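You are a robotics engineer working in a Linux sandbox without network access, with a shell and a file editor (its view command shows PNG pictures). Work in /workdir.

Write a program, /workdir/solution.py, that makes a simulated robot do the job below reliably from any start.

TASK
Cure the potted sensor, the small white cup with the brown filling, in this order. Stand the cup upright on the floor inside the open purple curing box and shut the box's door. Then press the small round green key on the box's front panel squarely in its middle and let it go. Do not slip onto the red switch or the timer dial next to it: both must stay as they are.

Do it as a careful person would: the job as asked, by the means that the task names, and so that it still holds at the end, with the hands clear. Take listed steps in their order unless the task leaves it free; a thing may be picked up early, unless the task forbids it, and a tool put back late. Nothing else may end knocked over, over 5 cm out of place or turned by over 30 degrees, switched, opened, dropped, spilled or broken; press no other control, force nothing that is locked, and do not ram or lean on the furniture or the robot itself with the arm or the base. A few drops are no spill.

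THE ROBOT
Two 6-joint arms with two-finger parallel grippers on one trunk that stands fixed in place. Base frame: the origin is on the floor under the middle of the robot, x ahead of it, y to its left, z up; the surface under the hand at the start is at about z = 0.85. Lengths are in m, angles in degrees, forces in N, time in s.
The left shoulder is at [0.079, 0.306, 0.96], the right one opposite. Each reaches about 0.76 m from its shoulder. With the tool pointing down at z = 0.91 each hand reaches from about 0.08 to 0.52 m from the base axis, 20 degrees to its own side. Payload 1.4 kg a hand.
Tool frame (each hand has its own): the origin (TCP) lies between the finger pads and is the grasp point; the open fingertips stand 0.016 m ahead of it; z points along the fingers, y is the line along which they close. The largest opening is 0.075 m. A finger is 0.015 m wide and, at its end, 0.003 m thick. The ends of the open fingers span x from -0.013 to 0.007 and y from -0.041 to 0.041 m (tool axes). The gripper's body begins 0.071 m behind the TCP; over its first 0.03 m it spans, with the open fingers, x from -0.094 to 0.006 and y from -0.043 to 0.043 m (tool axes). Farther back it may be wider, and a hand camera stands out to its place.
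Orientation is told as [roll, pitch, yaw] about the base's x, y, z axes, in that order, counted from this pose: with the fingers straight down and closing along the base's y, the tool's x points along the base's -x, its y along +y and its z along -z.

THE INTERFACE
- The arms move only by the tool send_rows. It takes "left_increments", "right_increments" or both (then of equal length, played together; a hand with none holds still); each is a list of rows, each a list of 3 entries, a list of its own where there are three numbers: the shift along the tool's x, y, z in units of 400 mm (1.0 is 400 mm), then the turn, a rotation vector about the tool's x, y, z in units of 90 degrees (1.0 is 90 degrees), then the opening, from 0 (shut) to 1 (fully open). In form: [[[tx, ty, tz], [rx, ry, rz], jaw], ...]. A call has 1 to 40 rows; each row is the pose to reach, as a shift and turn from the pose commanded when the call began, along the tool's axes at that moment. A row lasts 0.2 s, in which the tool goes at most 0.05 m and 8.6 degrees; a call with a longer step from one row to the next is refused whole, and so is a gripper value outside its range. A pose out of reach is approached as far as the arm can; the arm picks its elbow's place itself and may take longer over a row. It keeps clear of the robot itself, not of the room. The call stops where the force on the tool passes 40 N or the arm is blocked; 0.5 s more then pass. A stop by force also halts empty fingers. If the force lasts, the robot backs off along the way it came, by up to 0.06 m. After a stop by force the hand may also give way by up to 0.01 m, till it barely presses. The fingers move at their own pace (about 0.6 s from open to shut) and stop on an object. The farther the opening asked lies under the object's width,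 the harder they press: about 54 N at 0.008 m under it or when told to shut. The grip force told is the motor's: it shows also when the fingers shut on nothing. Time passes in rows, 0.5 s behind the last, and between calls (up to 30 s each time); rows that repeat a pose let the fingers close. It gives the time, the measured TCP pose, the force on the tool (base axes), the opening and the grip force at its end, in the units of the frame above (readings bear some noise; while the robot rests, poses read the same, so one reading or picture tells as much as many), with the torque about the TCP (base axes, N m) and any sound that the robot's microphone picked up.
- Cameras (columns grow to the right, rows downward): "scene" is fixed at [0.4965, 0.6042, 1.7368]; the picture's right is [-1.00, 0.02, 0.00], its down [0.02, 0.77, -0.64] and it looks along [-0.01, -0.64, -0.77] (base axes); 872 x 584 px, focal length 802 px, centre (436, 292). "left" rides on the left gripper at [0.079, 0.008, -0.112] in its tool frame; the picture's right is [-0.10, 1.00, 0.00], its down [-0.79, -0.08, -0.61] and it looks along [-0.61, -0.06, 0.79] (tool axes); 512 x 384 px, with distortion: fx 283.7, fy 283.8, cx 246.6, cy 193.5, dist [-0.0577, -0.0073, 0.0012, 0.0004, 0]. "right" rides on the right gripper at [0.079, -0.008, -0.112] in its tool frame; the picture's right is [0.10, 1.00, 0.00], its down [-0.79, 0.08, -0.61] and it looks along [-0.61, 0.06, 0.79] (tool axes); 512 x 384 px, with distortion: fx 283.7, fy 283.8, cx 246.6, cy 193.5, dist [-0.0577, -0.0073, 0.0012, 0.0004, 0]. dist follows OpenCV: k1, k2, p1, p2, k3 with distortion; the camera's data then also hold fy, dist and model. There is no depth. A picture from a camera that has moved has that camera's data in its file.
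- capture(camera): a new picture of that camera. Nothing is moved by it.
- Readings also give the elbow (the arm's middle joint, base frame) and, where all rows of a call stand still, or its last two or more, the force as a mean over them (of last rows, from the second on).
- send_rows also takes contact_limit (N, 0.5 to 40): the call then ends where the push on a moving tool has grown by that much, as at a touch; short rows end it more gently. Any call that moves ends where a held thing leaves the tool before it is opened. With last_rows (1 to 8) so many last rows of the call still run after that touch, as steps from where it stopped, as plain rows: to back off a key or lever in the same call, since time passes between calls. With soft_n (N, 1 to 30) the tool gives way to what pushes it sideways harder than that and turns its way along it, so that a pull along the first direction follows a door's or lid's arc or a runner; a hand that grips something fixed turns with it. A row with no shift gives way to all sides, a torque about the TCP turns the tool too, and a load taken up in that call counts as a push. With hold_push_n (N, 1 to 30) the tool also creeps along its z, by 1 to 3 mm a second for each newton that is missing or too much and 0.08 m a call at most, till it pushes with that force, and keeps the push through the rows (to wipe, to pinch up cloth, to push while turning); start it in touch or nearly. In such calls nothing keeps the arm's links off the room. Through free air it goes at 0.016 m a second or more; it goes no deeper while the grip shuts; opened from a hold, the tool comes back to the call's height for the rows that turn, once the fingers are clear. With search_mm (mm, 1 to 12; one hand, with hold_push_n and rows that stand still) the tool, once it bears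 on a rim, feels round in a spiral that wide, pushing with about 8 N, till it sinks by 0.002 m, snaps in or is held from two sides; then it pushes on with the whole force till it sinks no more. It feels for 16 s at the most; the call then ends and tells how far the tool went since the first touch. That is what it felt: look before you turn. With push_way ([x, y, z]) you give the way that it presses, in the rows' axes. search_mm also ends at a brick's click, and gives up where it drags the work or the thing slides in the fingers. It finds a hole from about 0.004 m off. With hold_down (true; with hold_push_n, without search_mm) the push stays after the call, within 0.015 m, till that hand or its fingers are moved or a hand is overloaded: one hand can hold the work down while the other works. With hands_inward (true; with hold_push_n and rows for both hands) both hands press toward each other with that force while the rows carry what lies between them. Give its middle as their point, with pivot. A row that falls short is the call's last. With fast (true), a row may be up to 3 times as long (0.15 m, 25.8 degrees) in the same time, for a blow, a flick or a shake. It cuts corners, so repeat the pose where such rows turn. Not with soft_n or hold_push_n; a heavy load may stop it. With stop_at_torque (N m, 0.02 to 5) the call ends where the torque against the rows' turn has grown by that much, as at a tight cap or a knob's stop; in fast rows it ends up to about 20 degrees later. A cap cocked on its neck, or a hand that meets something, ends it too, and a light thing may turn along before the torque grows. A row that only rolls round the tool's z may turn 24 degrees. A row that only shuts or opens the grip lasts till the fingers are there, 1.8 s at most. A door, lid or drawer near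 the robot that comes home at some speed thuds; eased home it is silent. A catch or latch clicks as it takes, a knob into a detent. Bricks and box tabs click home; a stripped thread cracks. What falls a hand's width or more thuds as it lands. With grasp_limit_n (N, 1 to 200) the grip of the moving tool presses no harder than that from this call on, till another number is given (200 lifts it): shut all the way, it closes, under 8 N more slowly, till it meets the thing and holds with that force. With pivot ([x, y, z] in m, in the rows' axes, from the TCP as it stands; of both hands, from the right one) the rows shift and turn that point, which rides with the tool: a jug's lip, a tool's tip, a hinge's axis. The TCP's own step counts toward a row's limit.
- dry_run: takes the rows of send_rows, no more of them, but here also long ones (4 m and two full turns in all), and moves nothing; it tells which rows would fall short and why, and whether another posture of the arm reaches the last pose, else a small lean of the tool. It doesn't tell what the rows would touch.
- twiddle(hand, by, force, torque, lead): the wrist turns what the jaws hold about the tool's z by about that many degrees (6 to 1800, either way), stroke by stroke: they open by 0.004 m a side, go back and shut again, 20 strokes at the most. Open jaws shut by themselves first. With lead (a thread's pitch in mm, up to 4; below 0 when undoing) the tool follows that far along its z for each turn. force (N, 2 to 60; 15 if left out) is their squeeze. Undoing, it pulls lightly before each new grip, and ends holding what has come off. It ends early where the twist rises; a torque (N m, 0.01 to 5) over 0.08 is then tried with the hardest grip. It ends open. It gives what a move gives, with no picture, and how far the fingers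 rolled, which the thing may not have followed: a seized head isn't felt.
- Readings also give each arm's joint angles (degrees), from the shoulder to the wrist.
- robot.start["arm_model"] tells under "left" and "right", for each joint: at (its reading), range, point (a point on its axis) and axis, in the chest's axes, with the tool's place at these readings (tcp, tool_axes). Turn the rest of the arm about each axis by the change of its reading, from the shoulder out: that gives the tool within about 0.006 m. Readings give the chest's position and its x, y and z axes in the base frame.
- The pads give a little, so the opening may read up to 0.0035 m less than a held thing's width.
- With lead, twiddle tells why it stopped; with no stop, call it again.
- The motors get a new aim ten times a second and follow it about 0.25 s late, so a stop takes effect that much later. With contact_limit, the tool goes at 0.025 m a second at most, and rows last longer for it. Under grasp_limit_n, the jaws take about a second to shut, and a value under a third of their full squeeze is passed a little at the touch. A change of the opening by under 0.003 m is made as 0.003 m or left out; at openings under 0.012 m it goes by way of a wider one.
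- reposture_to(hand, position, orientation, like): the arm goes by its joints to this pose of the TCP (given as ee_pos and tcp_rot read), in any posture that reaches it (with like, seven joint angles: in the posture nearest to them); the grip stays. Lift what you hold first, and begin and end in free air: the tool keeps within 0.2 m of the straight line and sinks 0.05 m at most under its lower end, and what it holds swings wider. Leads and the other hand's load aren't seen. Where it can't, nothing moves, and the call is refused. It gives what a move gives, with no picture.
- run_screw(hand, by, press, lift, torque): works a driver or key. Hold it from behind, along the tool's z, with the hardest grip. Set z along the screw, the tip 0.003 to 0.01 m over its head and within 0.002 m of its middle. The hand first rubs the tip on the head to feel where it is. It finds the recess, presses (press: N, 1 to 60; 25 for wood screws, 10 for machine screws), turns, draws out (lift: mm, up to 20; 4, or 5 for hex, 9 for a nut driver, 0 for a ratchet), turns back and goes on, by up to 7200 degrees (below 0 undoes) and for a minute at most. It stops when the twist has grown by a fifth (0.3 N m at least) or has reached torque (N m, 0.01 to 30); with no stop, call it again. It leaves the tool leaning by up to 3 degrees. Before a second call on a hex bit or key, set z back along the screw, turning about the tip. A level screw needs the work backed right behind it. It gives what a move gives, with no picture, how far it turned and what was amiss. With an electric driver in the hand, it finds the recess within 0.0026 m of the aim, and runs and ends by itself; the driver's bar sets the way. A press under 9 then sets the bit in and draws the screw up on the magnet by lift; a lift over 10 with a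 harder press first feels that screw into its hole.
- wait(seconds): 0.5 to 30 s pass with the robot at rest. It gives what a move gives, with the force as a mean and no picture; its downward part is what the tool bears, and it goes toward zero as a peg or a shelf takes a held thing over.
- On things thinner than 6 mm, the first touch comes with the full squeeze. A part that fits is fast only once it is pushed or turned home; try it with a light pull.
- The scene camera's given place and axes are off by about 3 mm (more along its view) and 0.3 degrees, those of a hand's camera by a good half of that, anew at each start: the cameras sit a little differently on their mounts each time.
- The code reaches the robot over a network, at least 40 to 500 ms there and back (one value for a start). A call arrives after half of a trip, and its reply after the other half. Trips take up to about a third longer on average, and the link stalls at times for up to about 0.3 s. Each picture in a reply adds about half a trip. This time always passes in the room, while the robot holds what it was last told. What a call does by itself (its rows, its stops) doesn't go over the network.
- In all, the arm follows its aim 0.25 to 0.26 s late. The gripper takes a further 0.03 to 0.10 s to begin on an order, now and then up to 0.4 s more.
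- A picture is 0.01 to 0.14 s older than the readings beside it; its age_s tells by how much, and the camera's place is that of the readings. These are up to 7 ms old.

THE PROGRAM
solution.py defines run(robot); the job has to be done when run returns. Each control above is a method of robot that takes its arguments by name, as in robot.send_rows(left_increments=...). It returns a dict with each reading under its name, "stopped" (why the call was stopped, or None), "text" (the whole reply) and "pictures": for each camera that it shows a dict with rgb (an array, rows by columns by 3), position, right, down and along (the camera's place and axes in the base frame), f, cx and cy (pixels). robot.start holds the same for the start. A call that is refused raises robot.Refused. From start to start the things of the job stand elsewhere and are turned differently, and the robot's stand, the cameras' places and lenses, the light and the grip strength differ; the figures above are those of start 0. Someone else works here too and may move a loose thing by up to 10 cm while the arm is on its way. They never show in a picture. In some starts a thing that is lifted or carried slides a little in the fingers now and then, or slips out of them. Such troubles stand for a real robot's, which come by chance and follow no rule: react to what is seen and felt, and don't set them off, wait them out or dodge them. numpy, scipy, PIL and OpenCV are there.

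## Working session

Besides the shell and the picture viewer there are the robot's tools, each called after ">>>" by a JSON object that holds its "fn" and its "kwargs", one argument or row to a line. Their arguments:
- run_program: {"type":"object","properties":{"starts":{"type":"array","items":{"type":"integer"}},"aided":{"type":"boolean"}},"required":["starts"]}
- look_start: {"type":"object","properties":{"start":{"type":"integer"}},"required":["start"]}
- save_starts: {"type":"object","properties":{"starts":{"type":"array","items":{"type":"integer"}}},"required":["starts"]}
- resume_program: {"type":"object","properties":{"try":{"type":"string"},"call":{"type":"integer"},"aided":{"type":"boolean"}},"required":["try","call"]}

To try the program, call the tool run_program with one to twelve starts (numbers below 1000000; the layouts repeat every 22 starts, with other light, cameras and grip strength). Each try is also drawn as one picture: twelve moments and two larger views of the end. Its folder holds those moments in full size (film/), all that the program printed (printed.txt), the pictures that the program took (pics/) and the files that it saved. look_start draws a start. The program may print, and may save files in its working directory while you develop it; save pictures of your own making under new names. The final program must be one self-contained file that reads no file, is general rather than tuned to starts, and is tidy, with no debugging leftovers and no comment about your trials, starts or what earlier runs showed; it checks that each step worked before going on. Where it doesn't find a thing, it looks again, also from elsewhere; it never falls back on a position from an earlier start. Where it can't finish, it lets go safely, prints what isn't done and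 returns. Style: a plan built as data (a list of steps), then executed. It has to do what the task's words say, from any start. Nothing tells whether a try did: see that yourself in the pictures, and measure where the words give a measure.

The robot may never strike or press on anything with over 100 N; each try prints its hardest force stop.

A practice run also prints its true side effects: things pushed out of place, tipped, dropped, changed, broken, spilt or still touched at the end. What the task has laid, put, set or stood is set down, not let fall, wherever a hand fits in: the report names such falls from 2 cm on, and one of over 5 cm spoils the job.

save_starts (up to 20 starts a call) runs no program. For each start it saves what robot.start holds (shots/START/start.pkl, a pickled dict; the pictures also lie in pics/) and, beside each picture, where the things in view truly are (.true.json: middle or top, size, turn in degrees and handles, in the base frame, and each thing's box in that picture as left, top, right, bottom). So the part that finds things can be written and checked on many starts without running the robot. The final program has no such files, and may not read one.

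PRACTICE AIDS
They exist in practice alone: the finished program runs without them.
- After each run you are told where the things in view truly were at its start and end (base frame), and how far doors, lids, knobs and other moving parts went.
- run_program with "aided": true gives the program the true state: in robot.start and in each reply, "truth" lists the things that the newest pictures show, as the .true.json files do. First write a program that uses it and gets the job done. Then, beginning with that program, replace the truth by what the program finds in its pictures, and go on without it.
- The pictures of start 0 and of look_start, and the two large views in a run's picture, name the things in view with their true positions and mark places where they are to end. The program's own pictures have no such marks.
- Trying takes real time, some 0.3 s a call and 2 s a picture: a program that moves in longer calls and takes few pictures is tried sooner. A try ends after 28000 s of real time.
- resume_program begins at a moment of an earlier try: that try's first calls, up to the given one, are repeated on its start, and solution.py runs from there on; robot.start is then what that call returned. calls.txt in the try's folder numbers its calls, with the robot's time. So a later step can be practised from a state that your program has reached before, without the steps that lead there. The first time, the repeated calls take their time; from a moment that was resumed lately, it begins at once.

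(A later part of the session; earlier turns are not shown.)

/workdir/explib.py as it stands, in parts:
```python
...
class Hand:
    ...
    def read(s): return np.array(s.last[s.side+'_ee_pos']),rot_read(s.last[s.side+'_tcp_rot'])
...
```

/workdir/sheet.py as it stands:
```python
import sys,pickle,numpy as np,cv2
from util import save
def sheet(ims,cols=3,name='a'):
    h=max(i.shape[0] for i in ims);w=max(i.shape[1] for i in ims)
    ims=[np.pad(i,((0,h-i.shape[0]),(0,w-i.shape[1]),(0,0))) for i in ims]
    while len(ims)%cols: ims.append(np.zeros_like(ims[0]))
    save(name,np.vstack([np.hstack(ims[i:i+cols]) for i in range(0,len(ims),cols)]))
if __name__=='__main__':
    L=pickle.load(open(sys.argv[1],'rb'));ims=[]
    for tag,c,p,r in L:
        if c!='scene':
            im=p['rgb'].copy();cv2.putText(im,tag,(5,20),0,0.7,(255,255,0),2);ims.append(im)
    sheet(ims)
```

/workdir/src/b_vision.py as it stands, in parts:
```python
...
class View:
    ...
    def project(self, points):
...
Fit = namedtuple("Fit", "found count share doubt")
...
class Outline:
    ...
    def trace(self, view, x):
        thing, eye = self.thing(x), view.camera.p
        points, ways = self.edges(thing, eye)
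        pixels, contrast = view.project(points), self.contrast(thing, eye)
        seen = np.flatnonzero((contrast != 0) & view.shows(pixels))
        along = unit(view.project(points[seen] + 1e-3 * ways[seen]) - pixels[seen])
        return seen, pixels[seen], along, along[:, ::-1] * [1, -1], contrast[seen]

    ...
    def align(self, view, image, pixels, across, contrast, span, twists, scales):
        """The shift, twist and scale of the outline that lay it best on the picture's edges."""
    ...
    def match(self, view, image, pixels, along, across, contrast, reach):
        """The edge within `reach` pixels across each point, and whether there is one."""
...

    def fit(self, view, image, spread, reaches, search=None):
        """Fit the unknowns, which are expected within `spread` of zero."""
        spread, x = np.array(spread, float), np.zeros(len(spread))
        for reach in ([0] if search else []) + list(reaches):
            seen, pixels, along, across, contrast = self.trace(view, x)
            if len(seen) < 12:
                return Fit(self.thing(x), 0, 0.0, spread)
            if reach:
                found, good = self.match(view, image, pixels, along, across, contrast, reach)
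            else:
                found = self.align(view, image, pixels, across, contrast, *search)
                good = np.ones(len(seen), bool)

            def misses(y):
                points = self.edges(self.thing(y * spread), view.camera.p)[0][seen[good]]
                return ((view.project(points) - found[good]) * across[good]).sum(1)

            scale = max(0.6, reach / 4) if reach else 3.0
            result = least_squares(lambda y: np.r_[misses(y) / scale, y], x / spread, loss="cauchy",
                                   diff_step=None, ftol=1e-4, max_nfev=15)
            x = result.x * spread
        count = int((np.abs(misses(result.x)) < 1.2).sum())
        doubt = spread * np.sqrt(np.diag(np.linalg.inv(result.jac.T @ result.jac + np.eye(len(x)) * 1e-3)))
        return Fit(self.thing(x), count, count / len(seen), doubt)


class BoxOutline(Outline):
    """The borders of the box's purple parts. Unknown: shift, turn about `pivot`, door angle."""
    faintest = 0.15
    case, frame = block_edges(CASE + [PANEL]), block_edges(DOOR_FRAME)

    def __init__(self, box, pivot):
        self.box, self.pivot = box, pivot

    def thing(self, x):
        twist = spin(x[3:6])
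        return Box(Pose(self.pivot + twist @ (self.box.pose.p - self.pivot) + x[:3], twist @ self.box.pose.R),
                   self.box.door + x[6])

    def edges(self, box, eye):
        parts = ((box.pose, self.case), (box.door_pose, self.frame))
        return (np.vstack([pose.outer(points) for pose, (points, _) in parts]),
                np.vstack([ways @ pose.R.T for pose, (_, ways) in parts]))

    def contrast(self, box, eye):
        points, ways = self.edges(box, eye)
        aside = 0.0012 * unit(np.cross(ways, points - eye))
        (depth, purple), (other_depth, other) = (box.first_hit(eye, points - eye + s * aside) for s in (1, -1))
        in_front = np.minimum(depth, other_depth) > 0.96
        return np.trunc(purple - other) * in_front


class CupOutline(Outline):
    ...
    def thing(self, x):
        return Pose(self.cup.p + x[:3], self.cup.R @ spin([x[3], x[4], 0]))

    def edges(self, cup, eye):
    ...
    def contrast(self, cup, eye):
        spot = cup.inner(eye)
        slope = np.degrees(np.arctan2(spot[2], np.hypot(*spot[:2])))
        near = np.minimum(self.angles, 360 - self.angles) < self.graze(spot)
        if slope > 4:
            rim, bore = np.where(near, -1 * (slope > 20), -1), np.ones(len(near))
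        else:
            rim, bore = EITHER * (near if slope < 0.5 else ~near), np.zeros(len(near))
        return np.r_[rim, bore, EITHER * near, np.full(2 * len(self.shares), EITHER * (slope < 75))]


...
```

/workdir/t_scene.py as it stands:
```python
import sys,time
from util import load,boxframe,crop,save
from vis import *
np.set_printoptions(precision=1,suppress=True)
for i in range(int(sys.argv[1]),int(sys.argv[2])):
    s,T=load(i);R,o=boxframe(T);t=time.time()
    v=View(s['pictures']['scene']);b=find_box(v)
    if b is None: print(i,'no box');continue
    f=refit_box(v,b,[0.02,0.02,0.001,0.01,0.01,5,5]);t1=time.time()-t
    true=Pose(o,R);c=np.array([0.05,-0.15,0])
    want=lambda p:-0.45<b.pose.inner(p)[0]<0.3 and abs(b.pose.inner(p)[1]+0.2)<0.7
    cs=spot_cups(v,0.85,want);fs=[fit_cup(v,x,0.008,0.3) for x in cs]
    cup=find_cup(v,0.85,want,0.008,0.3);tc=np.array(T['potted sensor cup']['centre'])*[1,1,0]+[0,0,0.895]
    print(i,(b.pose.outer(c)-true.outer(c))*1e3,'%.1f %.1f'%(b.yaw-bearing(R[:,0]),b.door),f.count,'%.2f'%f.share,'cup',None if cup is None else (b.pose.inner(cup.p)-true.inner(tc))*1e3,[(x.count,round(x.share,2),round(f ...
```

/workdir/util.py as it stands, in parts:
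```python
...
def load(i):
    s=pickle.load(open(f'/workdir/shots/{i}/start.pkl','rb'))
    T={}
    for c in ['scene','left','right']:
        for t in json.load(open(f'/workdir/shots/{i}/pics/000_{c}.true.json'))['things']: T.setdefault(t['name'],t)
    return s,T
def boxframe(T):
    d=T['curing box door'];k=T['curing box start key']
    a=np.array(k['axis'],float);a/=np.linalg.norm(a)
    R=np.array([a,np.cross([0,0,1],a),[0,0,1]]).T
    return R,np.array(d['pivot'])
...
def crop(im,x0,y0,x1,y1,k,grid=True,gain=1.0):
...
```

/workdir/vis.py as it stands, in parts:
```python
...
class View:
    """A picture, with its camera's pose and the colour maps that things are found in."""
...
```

View /workdir/v/a.png

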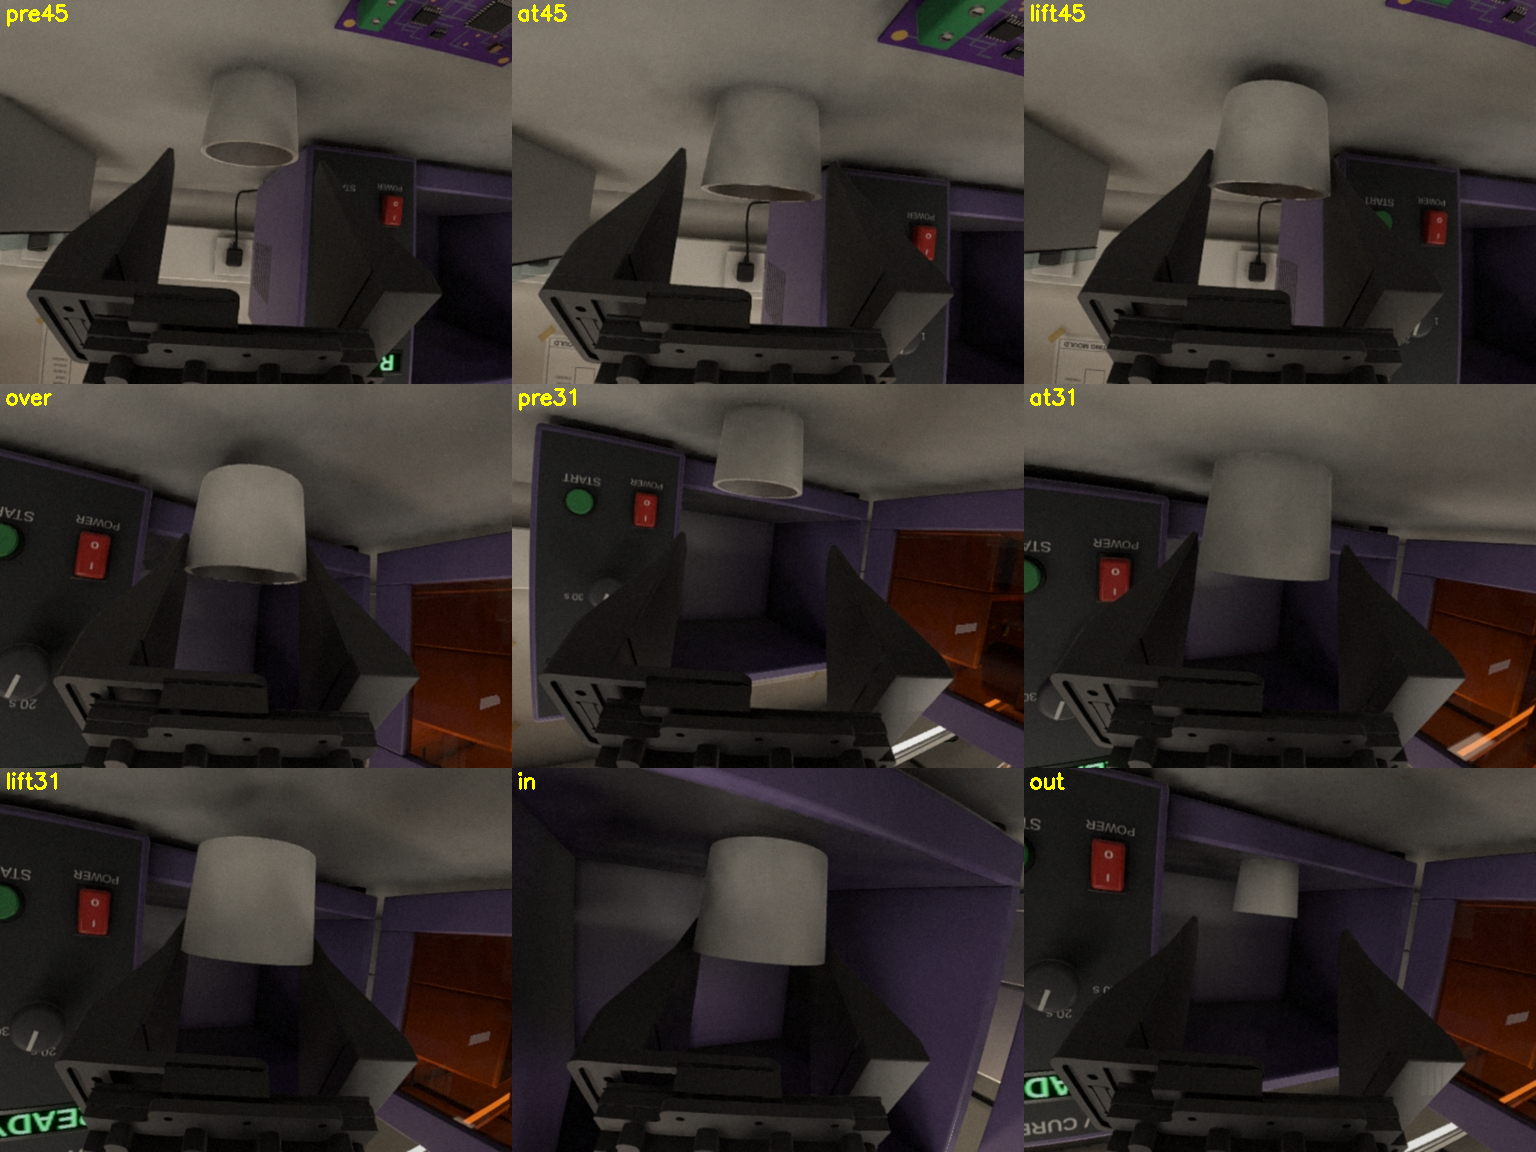

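```bash
cd /workdir && python3 - <<'E'
s=open('src/b_vision.py').read()
a=s.index('    def fit(self, view, image, spread, reaches, search=None):')
b=s.index('class BoxOutline')
s=s[:a]+'''    def fit(self, view, image, spread, reaches, search=None):
        """Fit the unknowns, which are expected within `spread` of zero."""
        spread, x = np.array(spread, float), np.zeros(len(spread))
        for reach in [0] * bool(search) + list(reaches):
            seen, pixels, along, across, contrast = self.trace(view, x)
            if len(seen) < 12:
                return Fit(self.thing(x), 0, 0.0, spread)
            if reach:
                found, good = self.match(view, image, pixels, along, across, contrast, reach)
            else:
                found, good = self.align(view, image, pixels, across, contrast, *search), True
            nudged = [self.edges(self.thing(x + nudge), view.camera.p)[0][seen] for nudge in np.diag(spread / 100)]
            slopes = 100 * ((view.project(np.array(nudged)) - pixels) * across).sum(2).T
            gaps = ((found - pixels) * across).sum(1)
            misses = np.zeros(len(gaps))
            for _ in range(8):
                weights = 0.5 * good / (max(0.6, reach / 4) ** 2 + misses ** 2)
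                knowledge = slopes.T @ (slopes * weights[:, None]) + np.eye(len(x))
                step = np.linalg.solve(knowledge, slopes.T @ (weights * gaps) - x / spread)
                misses = gaps - slopes @ step
            x = x + step * spread
        count = int((good & (np.abs(misses) < 1.3)).sum())
        return Fit(self.thing(x), count, count / len(seen), spread * np.sqrt(np.diag(np.linalg.inv(knowledge))))


'''+s[b:]
s=s.replace("rim, bore = np.where(near, -1 * (slope > 20), -1), np.ones(len(near))","rim, bore = np.where(near, slope > 12, 1), -np.ones(len(near))")
open('src/b_vision.py','w').write(s)
E
cat src/a_head.py src/b_vision.py > vis.py; (python3 t_scene.py 0 20 > o1.txt & python3 t_scene.py 20 40 > o2.txt; wait); cat o1.txt o2.txt
```

```text
0 [-4.1 -6.9 -0.6] -0.1 89.8 644 0.93 cup [0.  4.4 6.5] [(101, 0.95, 1.0)] 1.9 0.6
1 [6.3 6.  0.3] -0.1 89.6 670 0.80 cup [-188.4  445.7  -10.4] [(62, 0.58, 0.6), (44, 0.42, 0.3), (51, 0.48, 0.1)] 1.5 0.1
2 [ 1.1 -4.9 -1.9] -0.0 90.2 555 0.68 cup [-2.4  5.3  7. ] [(44, 0.42, 0.3), (36, 0.34, 1.0), (93, 0.88, 1.0)] 1.8 0.2
3 [ 3.4  5.  -2.4] 0.1 89.8 451 0.58 cup [-2.1  3.4  3.2] [(39, 0.38, 0.8), (37, 0.35, 0.2), (93, 0.88, 1.0)] 1.8 0.1
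4 [ 4.3  0.6 -1.4] 0.1 89.8 544 0.68 cup [-1.9  2.9  3.9] [(41, 0.39, 0.5), (38, 0.37, 0.6), (94, 0.89, 1.0), (50, 0.48, 0.1)] 1.8 0.1
5 [-9.1 -4.3 -0.1] -0.5 88.9 685 0.81 cup [ 4.1 -2.2  0.6] [(55, 0.52, 1.0), (97, 0.92, 1.0), (40, 0.38, 0.7), (41, 0.39, 0.6), (40, 0.38, 0.2), (47, 0.44, 0.5), (47, 0.44, 0.8), (44, 0.42, 1.0)] 1.6 0.4
6 [ 1.5 12.6 -7.1] -0.2 89.8 700 0.84 cup [-2.3 -4.7  8. ] [(97, 0.92, 1.0)] 1.6 0.0
7 [-1.   2.5 11. ] -0.4 89.8 737 0.85 cup [ 5.2  3.9 -6.6] [(98, 0.92, 1.0)] 1.5 0.0
8 [-0.8 -5.9  3.4] -0.1 90.2 522 0.66 cup [ 1.1 -4.5 -2.6] [(43, 0.41, 0.8), (81, 0.76, 0.9), (47, 0.44, 0.1), (52, 0.49, 0.1)] 1.8 0.1
9 [ 4.9 -8.9 -9.8] 0.1 89.9 646 0.86 cup [-17.9  11.8  12. ] [(51, 0.48, 0.0), (37, 0.35, 0.8), (45, 0.42, 0.4), (92, 0.87, 1.0), (48, 0.45, 0.6), (42, 0.4, 0.2), (59, 0.56, 0.6), (58, 0.55, 0.3), (45, 0.42, 0.1), (41, 0.39, 0.7), (39, 0.37, 0.1)] 1.8 0.3
10 [ 0.5 -0.8  1.2] 0.1 89.8 590 0.74 cup [-0.4 -0.2  0.9] [(47, 0.45, 0.8), (44, 0.42, 0.8), (49, 0.47, 0.9), (90, 0.85, 1.0), (52, 0.5, 0.2), (54, 0.52, 0.2), (39, 0.37, 1.0)] 1.7 0.4
11 [3.2 1.8 4.1] 0.1 88.6 709 0.81 cup [ 1.3 -3.9  4.4] [(100, 0.94, 1.0), (47, 0.44, 0.0)] 1.7 0.1
12 [ 4.4 -1.1  0. ] -0.2 90.1 530 0.67 cup [ 2.9 -1.2 -0.4] [(36, 0.35, 1.0), (43, 0.41, 0.3), (83, 0.78, 1.0), (50, 0.46, 1.0)] 1.8 0.2
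13 [4.1 1.1 5.5] -0.5 90.1 715 0.83 cup [-0.4 -9.3  6.4] [(104, 0.98, 1.0), (56, 0.53, 0.9), (46, 0.43, 0.9), (60, 0.57, 0.1), (57, 0.54, 0.4), (43, 0.41, 1.0), (38, 0.36, 0.8), (62, 0.58, 0.2), (47, 0.44, 0.9)] 1.5 0.3
14 [-9.8  7.1  2.1] -0.2 90.3 591 0.90 cup [-1.2 -0.8 -1.6] [(68, 0.85, 1.0), (36, 0.35, 0.6), (50, 0.47, 0.8), (36, 0.35, 0.2), (47, 0.44, 0.6)] 1.6 0.6
15 [ 2.6 -4.1  0.1] -0.1 89.8 463 0.59 cup [-3.3  3.4  2. ] [(50, 0.47, 0.0), (82, 0.77, 0.8), (41, 0.45, 0.1), (37, 0.69, 0.2)] 1.8 0.1
16 [-5.4  6.3 -1.1] 0.0 90.2 700 0.85 cup [ 1.1 -2.9  3.5] [(93, 0.89, 1.0), (41, 0.39, 0.8), (40, 0.38, 0.9), (44, 0.42, 1.0), (56, 0.53, 0.8), (56, 0.53, 0.8), (45, 0.42, 0.7), (52, 0.49, 0.6), (50, 0.47, 0.9), (43, 0.41, 1.0), (43, 0.41, 0.5), (38, 0.36, 0.9), (48, 0.45, 0.6), (49, 0.46, 0.8), (43, 0.41, 0.2)] 1.6 0.5
17 [-2.   0.1  0.4] -0.1 89.4 574 0.74 cup [ 1.4 -2.   1.2] [(88, 0.83, 1.0)] 1.7 0.1
18 [-1.7 -5.5 -7. ] -0.0 89.6 523 0.90 cup [-0.4 10.3  9.4] [(101, 0.95, 1.0)] 1.8 0.1
19 [ 0.1 -3.  -3.5] -0.1 89.6 572 0.72 cup [-1.4  2.4  5.5] [(86, 0.81, 1.0), (49, 0.46, 0.9), (38, 0.37, 0.2), (37, 0.35, 0.9), (47, 0.44, 0.8), (46, 0.43, 0.2), (39, 0.37, 1.0)] 1.8 0.5
20 [3.7 2.3 1.1] -0.4 89.4 808 0.91 cup [  1.9 -12.9  10.2] [(100, 0.94, 1.0), (37, 0.34, 0.0), (53, 0.49, 0.0), (55, 0.51, 0.0)] 1.6 0.1
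21 [-0.9  1.4 -0.6] -0.3 90.0 480 0.62 cup [2.5 1.6 1.9] [(73, 0.69, 1.0), (51, 0.5, 0.0)] 1.8 0.1
22 [-6.7  3.2  1. ] 0.1 90.8 714 0.81 cup [-1.8 -8.9  9.7] [(80, 0.75, 1.0), (38, 0.36, 0.7), (59, 0.55, 1.0), (59, 0.55, 1.0), (47, 0.44, 0.6), (55, 0.52, 0.6), (54, 0.51, 0.6)] 1.6 0.2
23 [ 3.3 -3.4 -0.6] -0.4 89.9 585 0.72 cup [-3.1  5.   5. ] [(52, 0.51, 0.3), (94, 0.89, 1.0), (39, 0.38, 0.2), (44, 0.42, 0.2), (48, 0.46, 0.2), (53, 0.51, 0.6), (46, 0.43, 0.3)] 1.7 0.2
24 [ 1.4 -5.   0.7] -0.2 90.2 558 0.69 cup [-4.1  2.   4.8] [(41, 0.39, 0.9), (43, 0.41, 0.3), (39, 0.37, 0.8), (93, 0.88, 1.0)] 1.8 0.4
25 [ 2.9 -1.2 -0.5] -0.3 89.4 571 0.75 cup [ 2.8  1.7 -0.4] [(88, 0.83, 0.9), (36, 0.36, 0.1), (38, 0.37, 0.1)] 1.8 0.1
26 [ 0.6  0.6 -2.3] -0.5 89.4 520 0.62 cup None [(53, 0.5, 0.6)] 1.8 0.0
27 [-2.3  3.2  1.6] -0.1 89.3 627 0.75 cup [-2.2 -5.8  7.2] [(37, 0.35, 0.8), (103, 0.97, 1.0), (40, 0.38, 0.4)] 1.8 0.1
28 [7.4 1.3 4.3] 0.0 90.0 573 0.72 cup [ 0.2 -1.2 -2. ] [(92, 0.87, 1.0), (40, 0.38, 0.2), (47, 0.45, 0.1), (45, 0.43, 0.6)] 1.8 0.1
29 [-3.8  5.1  3.6] -0.1 89.9 637 0.76 cup [-1.6 -5.   3.4] [(73, 0.69, 1.0), (39, 0.37, 0.4)] 1.8 0.1
30 [ 2.2 -2.7 -3.1] -0.6 88.9 658 0.81 cup [ 1.6 -3.1  4.2] [(47, 0.44, 1.0), (101, 0.95, 1.0), (52, 0.49, 0.9)] 1.6 0.4
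31 [-1.6 -4.8 -5.4] -0.1 89.9 568 0.71 cup [-4.2  1.4  5.5] [(53, 0.5, 0.2), (84, 0.79, 1.0), (36, 0.34, 0.8), (44, 0.42, 0.6)] 1.9 0.3
32 [-2.   9.1  0.2] -0.4 89.3 638 0.76 cup None [(41, 0.39, 0.9), (58, 0.55, 0.8), (56, 0.53, 0.4), (66, 0.62, 0.2), (36, 0.34, 0.6)] 1.5 0.1
33 [ 4.3  2.3 -3.3] -0.8 89.4 672 0.83 cup [-0.4 -4.3  6.3] [(100, 0.96, 1.0)] 1.6 0.0
34 [ 3.5 -4.6 -4.4] -0.2 89.5 585 0.80 cup [ 2.  10.6  8.3] [(93, 0.88, 0.9)] 1.8 0.0
35 [ 4.3 -5.9 -4. ] -0.5 89.9 575 0.72 cup [1.1 1.8 2.8] [(54, 0.52, 0.3), (52, 0.49, 0.8), (84, 0.79, 1.0), (38, 0.37, 0.4), (40, 0.39, 0.5), (45, 0.42, 0.6), (43, 0.41, 0.2), (49, 0.46, 0.7), (37, 0.35, 0.8), (44, 0.42, 0.5), (36, 0.35, 0.2), (44, 0.42, 0.7)] 1.8 0.8
36 [-5.6 -4.6 -0.3] 0.2 90.4 488 0.60 cup [-1.6 -2.2  0.4] [(47, 0.45, 1.0), (42, 0.4, 0.2), (71, 0.67, 1.0), (42, 0.4, 0.6), (45, 0.43, 0.2)] 1.9 0.5
37 [ 4.5 -1.9 -9.8] 0.3 90.0 534 0.67 cup [-7.6  7.2 10.8] [(39, 0.41, 0.9), (44, 0.42, 0.2), (40, 0.38, 0.3), (93, 0.88, 1.0), (36, 0.34, 0.4)] 1.9 0.7
38 [ 5.2 -0.  -2.1] 0.0 89.7 521 0.66 cup [0.2 1.7 2.8] [(36, 0.35, 0.2), (85, 0.8, 1.0), (40, 0.38, 0.5)] 1.8 0.1
39 [ 4.2 -4.8  5.3] -0.0 90.4 554 0.72 cup [-0.  -5.8 -3.7] [(88, 0.83, 1.0), (45, 0.43, 0.4)] 1.7 0.1
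```

```bash
cd /workdir && cat > t1.py <<'E'
import sys,pickle
from util import *
from sheet import sheet
from vis import *
ims=[]
for i in [1,26,32,21,22,29,36,14]:
    s,T=load(i);p=s['pictures']['scene'];v=View(p)
    tc=np.array(T['potted sensor cup']['centre'])*[1,1,0]+[0,0,0.895]
    u=v.project(tc).astype(int)
    x0,y0=max(u[0]-40,0),max(u[1]-30,0)
    ims.append(crop(p['rgb'],x0,y0,x0+80,y0+75,4,False))
sheet(ims,4,'a')
E
python3 t1.py
```

```text
(no output)
```

View /workdir/v/a.png

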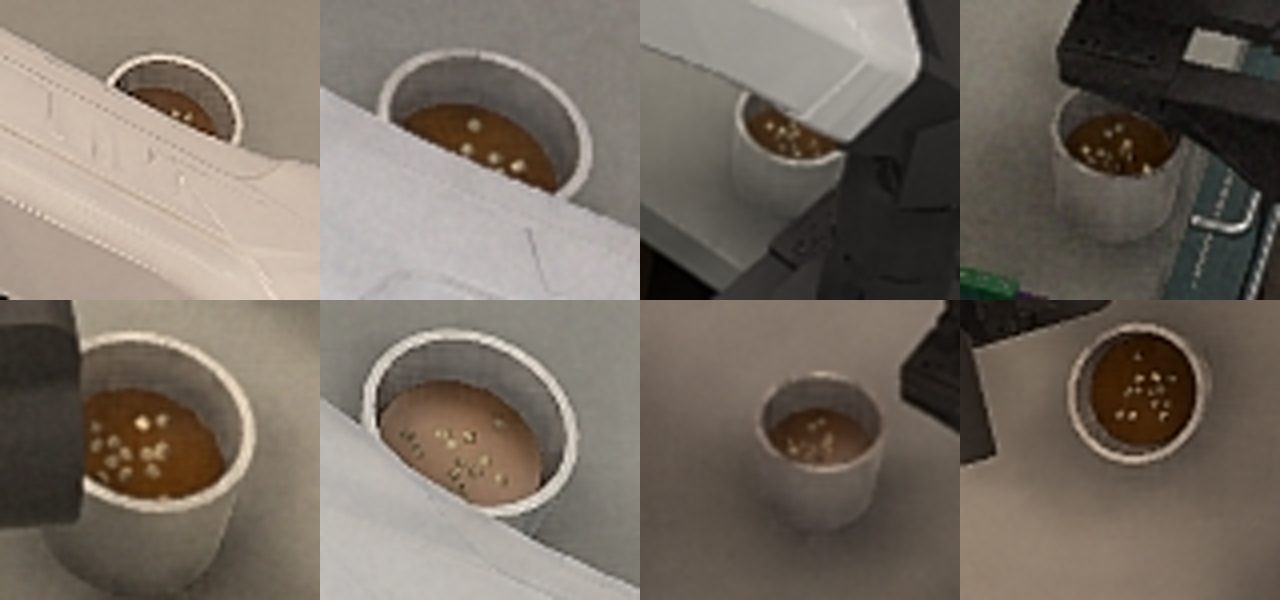

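```bash
cd /workdir && cat kin.py explib.py e2.py; python3 - <<'E'
from util import *
s,T=load(0)
print({k:v for k,v in s.items() if k not in('pictures','text')})
E
```

```text
import numpy as np,pickle,sys
from explib import *
def joints(p,R,base=np.array([0.06,-0.3,0.96]),L1=0.264,L2=0.2522,L3=0.0741,wr=np.array([-0.0444,0,-0.1662])):
    W=p+R@wr-base;h=np.arctan2(W[1],W[0]);u=np.array([np.cos(h),np.sin(h),0]);n=np.array([-u[1],u[0],0]);z=R[:,2]
    e3=np.arctan2(z[2],z@u);l=u*np.cos(e3)+np.array([0,0,np.sin(e3)]);up=np.cross(l,n)
    y5=np.arcsin(z@n);r6=np.arctan2(R[:,1]@up,-R[:,0]@up)
    J=W-l*L3-u*0.02;d=np.linalg.norm(J);c=(d*d-L1*L1-L2*L2)/(2*L1*L2);b=np.arccos(np.clip(c,-1,1))
    e1=np.arctan2(J[2],J@u)+np.arctan2(L2*np.sin(b),L1+L2*np.cos(b))
    return np.degrees([h,e1,b,e1-b-e3,y5,r6])
if __name__=='__main__':
  import matplotlib; matplotlib.use('Agg'); import matplotlib.pyplot as plt
  fig,ax=plt.subplots(6,1,figsize=(14,11))
  for f in sys.argv[1:]:
    rec=pickle.load(open(f,'rb'))
    C=np.array([joints(r[0],r[1]) for r in rec]);M=np.array([joints(r[2],r[3]) for r in rec]);Q=np.array([r[4] for r in rec])[:,[0,1,3,4,5,6]]
    print((Q-M*[1,-1,1,1,-1,1]).mean(0).round(2),(Q-M*[1,-1,1,1,-1,1]).std(0).round(2))
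    for j in range(6): ax[j].plot(C[:,j]-M[:,j],'.-');ax[j].plot(np.clip(np.diff(M[:,j],prepend=M[0,j]),-1,1),'k:',lw=.7);ax[j].grid(True)
  plt.tight_layout();plt.savefig('v/a.png',dpi=80)
import numpy as np, pickle, cv2
from scipy.spatial.transform import Rotation as Rot
DOWN=np.diag([-1.,1,-1])
def rot_read(rpy): return Rot.from_euler('xyz',rpy,degrees=True).as_matrix()@DOWN
def aim(yaw,dip,roll=0):
    return Rot.from_euler('ZYX',[yaw,dip-90,0],degrees=True).as_matrix()@DOWN@Rot.from_euler('z',roll,degrees=True).as_matrix()
LOG=[]
class Hand:
    def __init__(s,robot,side):
        s.r=robot;s.side=side;s.last=robot.start;s.p,s.R=s.read();s.jaw=1.0
    def read(s): return np.array(s.last[s.side+'_ee_pos']),rot_read(s.last[s.side+'_tcp_rot'])
    def go(s,p=None,R=None,jaw=None,step=0.04,turn=7,hold=1,tag='',**kw):
        p=s.p if p is None else np.array(p,float);R=s.R if R is None else R
        if jaw is not None:s.jaw=jaw
        d=s.R.T@(p-s.p);w=Rot.from_matrix(s.R.T@R).as_rotvec(degrees=True)
        n=int(max(1,np.ceil(np.linalg.norm(d)/step),np.ceil(np.linalg.norm(w)/turn)))
        rows=[[list(d*k/n/0.4),list(w*k/n/90),s.jaw] for k in list(range(1,n+1))+[n]*hold]
        s.last=s.r.send_rows(**{s.side+'_increments':rows},**kw)
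        s.p,s.R=p,R
        q,Q=s.read()
        print(tag,s.side,'t',s.last['clock'],'cmd',np.round(p,4),'err mm',np.round((q-p)*1e3,1),'deg',np.round(Rot.from_matrix(Q@R.T).as_rotvec(degrees=True),1),'F',s.last[s.side+'_ft_force'],'open',s.last[s.side+'_opening'],s.last[s.side+'_grasp_force'],'stop',s.last['stopped'],[k for k in s.last['pictures']] if 'pictures' in s.last else '')
        if s.last['stopped']: s.p,s.R=q,Q; print(s.last['text'])
        return s.last
    def snap(s,tag,cams=None):
        for c in cams or [s.side]:
            r=s.r.capture(camera=c)
            LOG.append((tag,c,r['pictures'][c],{k:v for k,v in s.last.items() if k not in('pictures','text')}))
        pickle.dump(LOG,open('log.pkl','wb'))
        return r
def truth(r): return {t['name']:t for t in r['truth']} if isinstance(r['truth'],list) else r['truth']
def run(robot):
    h=Hand(robot,'right');l=Hand(robot,'left');O=np.array([0.632,0.15,0.85])
    h.go(h.p+[-0.02,0,0.08])
    cup=np.array([0.565,-0.27,0.888])
    R=aim(3,45)
    h.go(cup-R[:,2]*0.10+[0,0,0.0],R)
    h.go(cup-R[:,2]*0.04,R); h.snap('pre45')
    h.go(cup,R,step=0.01); h.snap('at45')
    h.go(jaw=0,grasp_limit_n=10,hold=6); h.snap('grip45')
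    h.go(h.p+[0,0,0.03],step=0.01); h.snap('lift45')
    R=aim(25,45); S=O+[-0.07,-0.21,0.038]
    h.go(S+[0,0,0.03],R,step=0.02); h.snap('over')
    h.go(S-[0,0,0.015],step=0.004,contact_limit=3); h.snap('down')
    h.go(jaw=1,hold=4)
    h.go(h.p-R[:,2]*0.07+[0,0,0.01])
    R=aim(25,31)
    h.go(S-R[:,2]*0.08+[0,0,0.015],R); h.snap('pre31')
    h.go(S+[0,0,0.002],step=0.01); h.snap('at31',['right','scene'])
    h.go(jaw=0,hold=6)
    h.go(h.p+[0,0,0.05],step=0.01); h.snap('lift31')
    R=aim(23,28); G=O+[0.062,-0.15,0.075]
    r=h.go(G+[0,0,0.01],R,step=0.015); h.snap('in',['right','scene'])
    h.go(G-[0,0,0.02],step=0.004,contact_limit=3); h.snap('set')
    h.go(jaw=1,hold=4)
    h.go(h.p-aim(23,0)[:,2]*0.14+[0,0,0.02],step=0.02); r=h.snap('out',['right','scene']); print(truth(r)['potted sensor cup'])
    h.go([0.4,-0.3,1.0],aim(0,45),jaw=0,grasp_limit_n=200)
    l.go(jaw=0,hold=3); l.go(l.p+[-0.02,0,0.1]); l.go([0.38,0.25,1.07],aim(-20,15))
    def dp(a,off=0.0):
        Rd=Rot.from_euler('z',-a,degrees=True).as_matrix()
        Rt=aim(np.interp(a,[0,90],[-15,-35]),15)
        return O+Rd@[off,-0.215,0.215]-Rt[:,2]*0.016,Rt
    l.go(*dp(90,-0.03)); l.snap('door')
    for a in (80,60,40,25,12,6,3,1,0,-2,-4,-6,-9):
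        r=l.go(*dp(a),step=0.012); print(a,[ (k,v) for k,v in r.items() if 'sound' in k or 'hear' in k],truth(robot.capture(camera='scene'))['curing box door']['now'] if a<45 else '')
    l.snap('shut',['left','scene'])
    l.go(l.p+[-0.12,0.05,0]); l.go([0.38,0.3,1.05],aim(0,45))
    R=aim(0,8,-90);K=np.array([0.626,-0.177,0.912])
    h.go(K+[-0.12,0,0.04],R); h.snap('key1')
    P=K-R@[-0.003,0,0.016]
    h.go(P+[-0.03,0,0]); h.snap('key2')
    for d in (-0.008,-0.002,0.004,0.008,0.012,0.016,0.022):
        r=h.go(P+[d,0,0],step=0.004); print(d,[ (k,v) for k,v in r.items() if 'sound' in k or 'hear' in k],truth(h.snap('k%g'%d))['curing box start key']['now'])
    h.go(P+[-0.08,0,0.01]); h.snap('after',['right','scene'])
{'stopped': None, 'clock': 0.0, 'left_ee_pos': [0.3798, 0.4094, 0.8867], 'left_tcp_rot': [0.6, -0.5, 0.1], 'left_ft_force': [0.3, -0.6, -0.5], 'left_torque': [0.03, -0.01, 0.0], 'left_opening': 0.075, 'left_grasp_force': 0.1, 'left_joint angles': [-16.5, 25.8, 0.0, 94.1, 59.4, 90.4, -16.4], 'left_elbow': [0.1889, 0.3379, 1.1979], 'right_ee_pos': [0.3967, -0.3031, 0.8844], 'right_tcp_rot': [-0.4, 0.1, 0.0], 'right_ft_force': [0.0, -0.6, 0.4], 'right_torque': [0.01, -0.04, -0.03], 'right_opening': 0.075, 'right_grasp_force': 0.0, 'right_joint angles': [-0.3, 26.8, 0.0, 93.3, 60.0, 90.4, -0.3], 'right_elbow': [0.199, -0.301, 1.196], 'chest position': [-0.0002, -0.0001, 0.96], 'chest axes': [[1.0, 0.0, 0.0], [0.0, 1.0, 0.0], [0.0, 0.0, 1.0]], 'arm_model': {'left': {'at': [-16.54, 25.79, 0.0, 94.13, 59.41, 90.43, -16.43], 'range': [[-148.0, 173.0], [-88.0, 118.0], [0.0, 0.0], [2.0, 175.0], [-88.0, 88.0], [2.0, 178.0], [-118.0, 118.0]], 'point': [[0.06, 0.3, -0.0409], [0.0792, 0.3057, 0.0], [0.0792, 0.3057, 0.0], [0.1893, 0.3384, 0.2377], [0.4215, 0.4073, 0.1675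], [0.4602, 0.4188, 0.094], [0.4227, 0.408, 0.0582]], 'axis': [[0.0, 0.0, -1.0], [-0.2847, 0.9586, 0.0], [0.0, 0.0, 0.0], [-0.2847, 0.9586, 0.0], [-0.2847, 0.9586, 0.0], [0.9586, 0.2847, 0.0116], [-0.009, -0.0105, 0.9999]], 'slides': [False, False, False, False, False, False, False], 'tcp': [0.3799, 0.4093, -0.0732], 'tool_axes': [[-1.0, -0.002, -0.009], [-0.0021, 0.9999, 0.0104], [0.009, 0.0105, -0.9999]]}, 'right': {'at': [-0.28, 26.81, 0.0, 93.3, 59.99, 90.39, -0.27], 'range': [[-148.0, 173.0], [-88.0, 118.0], [0.0, 0.0], [2.0, 175.0], [-88.0, 88.0], [2.0, 178.0], [-118.0, 118.0]], 'point': [[0.06, -0.3, -0.0409], [0.08, -0.3001, 0.0], [0.08, -0.3001, 0.0], [0.1991, -0.3007, 0.2356], [0.4411, -0.3019, 0.1647], [0.4805, -0.3021, 0.0906], [0.4409, -0.3021, 0.0554]], 'axis': [[0.0, 0.0, 1.0], [0.005, 1.0, 0.0], [0.0, 0.0, 0.0], [0.005, 1.0, 0.0], [0.005, 1.0, 0.0], [-1.0, 0.005, 0.0016], [-0.0016, -0.0068, -1.0]], 'slides': [False, False, False, False, False, False, False], 'tcp': [0.3967, -0.303, -0.0756], 'tool_axes': [[-1.0, 0.0002, 0.0016], [0.0001, 1.0, -0.0068], [-0.0016, -0.0068, -1.0]]}}}
```

```bash
cd /workdir && cat hb.py | head -80; python3 - <<'E'
from util import *
import numpy as np
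np.set_printoptions(precision=3,suppress=True)
for i in range(22):
    s,T=load(i);R,o=boxframe(T)
    c=np.array(T['potted sensor cup']['centre'])
    print(i,o[:2],'yaw %.0f'%np.degrees(np.arctan2(R[1,0],R[0,0])),'cup',c[:2],((c-o)@R)[:2],'L',np.array(s['left_ee_pos'])[:2],'R',np.array(s['right_ee_pos'])[:2])
E
```

```text
from ba import *
from sheet import sheet
from explib import rot_read
d=dict(XF=0.018,XB=0.278,YL=0,YW=-0.015,YC=-0.25,YR=-0.36,ZB=0.01,ZF=0.035,ZR=0.225,ZT=0.24,XC=0.0,PM=0.004,DT=0.015,D0=0.001,D1=0.247,DZ0=0.012,DZ1=0.24,W0=0.035,W1=0.203,WZ0=0.053,WZ1=0.204,DX=0.0)
L=pickle.load(open(sys.argv[1],'rb'));R,o=boxframe(load(int(sys.argv[2]))[1]);ims=[]
for tag,cam,p,r in L:
    if cam=='scene':continue
    c=Cam(p,R,o);c.shut=r[cam+'_opening']<0.02
    fitcam(c,d,90,(25,15,10,6,4,3,3),np.array([.02]*3+[.1]*3))
    tcp=R.T@(r[cam+'_ee_pos']-o);Q=R.T@rot_read(r[cam+'_tcp_rot'])
    dR=Rot.from_rotvec(c.x[3:]).as_matrix();t=c.o+c.x[:3]+dR@(tcp-c.o)
    print(tag,len(c.i),round(np.median(np.abs(c.res(samples(d,90)[0],c.x))),2),'tcp err',np.round((t-tcp)*1e3,1),'rot',np.round(np.degrees(c.x[3:]),1),'in tool',np.round(Q.T@(t-tcp)*1e3,1),np.round(np.degrees(Q.T@c.x[3:]),1),r[cam+'_joint angles'])
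    ims.append(draw(c))
sheet(ims[:9])
0 [0.632 0.25 ] yaw 0 cup [ 0.587 -0.198] [-0.045 -0.448] L [0.38  0.409] R [ 0.397 -0.303]
1 [0.632 0.15 ] yaw 0 cup [ 0.477 -0.394] [-0.155 -0.544] L [0.398 0.299] R [ 0.297 -0.565]
2 [0.632 0.15 ] yaw 0 cup [ 0.477 -0.367] [-0.155 -0.517] L [0.394 0.301] R [ 0.299 -0.562]
3 [0.632 0.15 ] yaw 0 cup [ 0.615 -0.335] [-0.017 -0.485] L [0.397 0.297] R [ 0.396 -0.3  ]
4 [0.632 0.15 ] yaw 0 cup [ 0.554 -0.35 ] [-0.078 -0.5  ] L [0.4   0.301] R [ 0.302 -0.561]
5 [0.582 0.2  ] yaw 0 cup [ 0.5 -0.3] [-0.082 -0.5  ] L [0.399 0.301] R [ 0.323 -0.541]
6 [0.632 0.15 ] yaw 0 cup [ 0.59  -0.399] [-0.042 -0.549] L [0.397 0.303] R [ 0.3   -0.565]
7 [0.632 0.15 ] yaw 0 cup [ 0.465 -0.334] [-0.167 -0.484] L [0.397 0.3  ] R [ 0.302 -0.56 ]
8 [0.632 0.15 ] yaw 0 cup [ 0.623 -0.345] [-0.009 -0.495] L [0.397 0.3  ] R [ 0.399 -0.301]
9 [ 0.765 -0.27 ] yaw -45 cup [ 0.446 -0.565] [-0.017 -0.434] L [0.398 0.299] R [ 0.191 -0.628]
10 [0.632 0.15 ] yaw 0 cup [ 0.462 -0.449] [-0.17  -0.599] L [0.394 0.302] R [ 0.294 -0.567]
11 [0.632 0.15 ] yaw 0 cup [ 0.609 -0.298] [-0.023 -0.448] L [0.397 0.301] R [ 0.394 -0.3  ]
12 [0.632 0.15 ] yaw 0 cup [ 0.573 -0.296] [-0.059 -0.446] L [0.398 0.3  ] R [ 0.398 -0.3  ]
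13 [0.632 0.15 ] yaw 0 cup [ 0.565 -0.27 ] [-0.067 -0.42 ] L [0.398 0.302] R [ 0.397 -0.299]
14 [0.582 0.2  ] yaw 0 cup [ 0.527 -0.238] [-0.055 -0.438] L [0.398 0.3  ] R [ 0.398 -0.3  ]
15 [0.632 0.25 ] yaw 0 cup [ 0.517 -0.27 ] [-0.115 -0.52 ] L [0.378 0.41 ] R [ 0.344 -0.518]
16 [0.632 0.15 ] yaw 0 cup [ 0.58  -0.243] [-0.052 -0.393] L [0.398 0.303] R [ 0.399 -0.3  ]
17 [0.632 0.15 ] yaw 0 cup [ 0.44  -0.453] [-0.192 -0.603] L [0.398 0.3  ] R [ 0.293 -0.567]
18 [0.632 0.15 ] yaw 0 cup [ 0.587 -0.26 ] [-0.045 -0.41 ] L [0.399 0.301] R [ 0.398 -0.303]
19 [0.632 0.15 ] yaw 0 cup [ 0.597 -0.263] [-0.035 -0.413] L [0.398 0.302] R [ 0.396 -0.301]
20 [0.632 0.15 ] yaw 0 cup [ 0.528 -0.384] [-0.104 -0.534] L [0.398 0.299] R [ 0.299 -0.563]
21 [0.582 0.2  ] yaw 0 cup [ 0.381 -0.26 ] [-0.201 -0.46 ] L [0.399 0.301] R [ 0.308 -0.3  ]
```

```bash
cd /workdir && python3 - <<'E'
from util import *
import numpy as np
ch=set();zs=set()
for i in range(40):
    s,T=load(i);ch.add(tuple(np.round(s['chest position'],3)));zs.add(tuple(T['potted sensor cup']['foot_top_z']))
print(ch,zs)
s,T=load(0)
for k,t in T.items(): print(t)
E
tail -5 runs/005_start13/calls.txt; grep -n -i "click" runs/005_start13/printed.txt | head
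cat > t1.py <<'E'
import sys,pickle
from util import *
from sheet import sheet
L=pickle.load(open('runs/005_start13/log.pkl','rb'))
ims=[]
for tag,c,p,r in L:
    if c!='scene' and tag in('door','shut','key1','key2','k-0.008','after'):
        im=p['rgb'].copy();cv2.putText(im,tag,(5,20),0,0.7,(255,255,0),2);ims.append(im)
sheet(ims,3,'a')
E
python3 t1.py
```

```text
{(np.float64(-0.0), np.float64(-0.0), np.float64(0.96))} {(0.85, 0.895)}
{'name': 'potted sensor cup', 'centre': [0.587, -0.198, 0.873], 'size': [0.06, 0.057, 0.045], 'yaw': 60.0, 'tilt': 0, 'foot_top_z': [0.85, 0.895], 'box': [344, 217, 385, 266]}
{'name': 'curing box door', 'centre': [0.504, 0.243, 0.976], 'handles': [[0.41, 0.282, 0.97]], 'moves': 'turns', 'axis': [0.0, 0.0, -1.0], 'pivot': [0.632, 0.25, 0.85], 'now': 90.0, 'shut_open': [0.0, 110.0], 'box': [283, 423, 555, 548]}
{'name': 'curing box start key', 'centre': [0.63, -0.077, 0.912], 'handles': [[0.626, -0.077, 0.912]], 'moves': 'slides', 'axis': [1.0, 0.0, 0.0], 'now': -0.0, 'shut_open': [0.0, 0.003], 'box': [327, 283, 332, 296]}
{'name': 'curing box power switch', 'centre': [0.628, -0.03, 0.912], 'handles': [[0.623, -0.03, 0.904]], 'moves': 'turns', 'axis': [0.0, 1.0, 0.0], 'pivot': [0.632, -0.03, 0.912], 'now': 7.0, 'shut_open': [-7.0, 7.0], 'box': [324, 306, 333, 327]}
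{'name': 'curing box timer dial', 'centre': [0.619, -0.055, 0.978], 'handles': [[0.615, -0.055, 0.978]], 'moves': 'turns', 'axis': [1.0, 0.0, 0.0], 'pivot': [0.631, -0.055, 0.978], 'now': 20.0, 'shut_open': [-70.0, 70.0], 'box': [320, 258, 337, 280]}
{'name': 'loaded board', 'centre': [0.48, 0.37, 0.851], 'size': [0.09, 0.06, 0.002], 'yaw': -90.0, 'tilt': 0, 'foot_top_z': [0.85, 0.852]}
{'name': 'lacquered board', 'centre': [0.47, -0.1, 0.856], 'size': [0.09, 0.06, 0.013], 'yaw': -90.0, 'tilt': 0, 'foot_top_z': [0.85, 0.863], 'box': [425, 274, 470, 329]}
{'name': 'reflow oven drawer', 'centre': [0.621, 0.66, 0.909], 'handles': [[0.52, 0.66, 0.925]], 'moves': 'slides', 'axis': [-1.0, 0.0, 0.0], 'now': 0.0, 'shut_open': [0.0, 0.23]}
{'name': 'vacuum chamber lid', 'centre': [0.718, -0.47, 0.97], 'handles': [[0.583, -0.47, 0.97]], 'moves': 'turns', 'axis': [0.0, 1.0, 0.0], 'pivot': [0.827, -0.47, 0.969], 'now': -0.0, 'shut_open': [0.0, 100.0], 'box': [206, 34, 373, 122]}
{'name': 'vacuum chamber pump switch', 'centre': [0.586, -0.625, 0.91], 'handles': [[0.583, -0.625, 0.9]], 'moves': 'turns', 'axis': [0.0, 1.0, 0.0], 'pivot': [0.59, -0.625, 0.91], 'now': -7.0, 'shut_open': [-7.0, 7.0], 'box': [371, 42, 376, 60]}
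{'name': 'power boards drawer', 'centre': [0.638, -0.58, 0.665], 'handles': [[0.408, -0.58, 0.684]], 'moves': 'slides', 'axis': [-1.0, 0.0, 0.0], 'now': 0.0, 'shut_open': [0.0, 0.425]}
84 98.7 s send_rows
85 98.9 s capture
86 100.5 s send_rows
87 100.7 s capture
88 101.0 s capture
80:3 [('heard', 'click')] 0.0
104:0.008 [('heard', 'click')] 0.003
```

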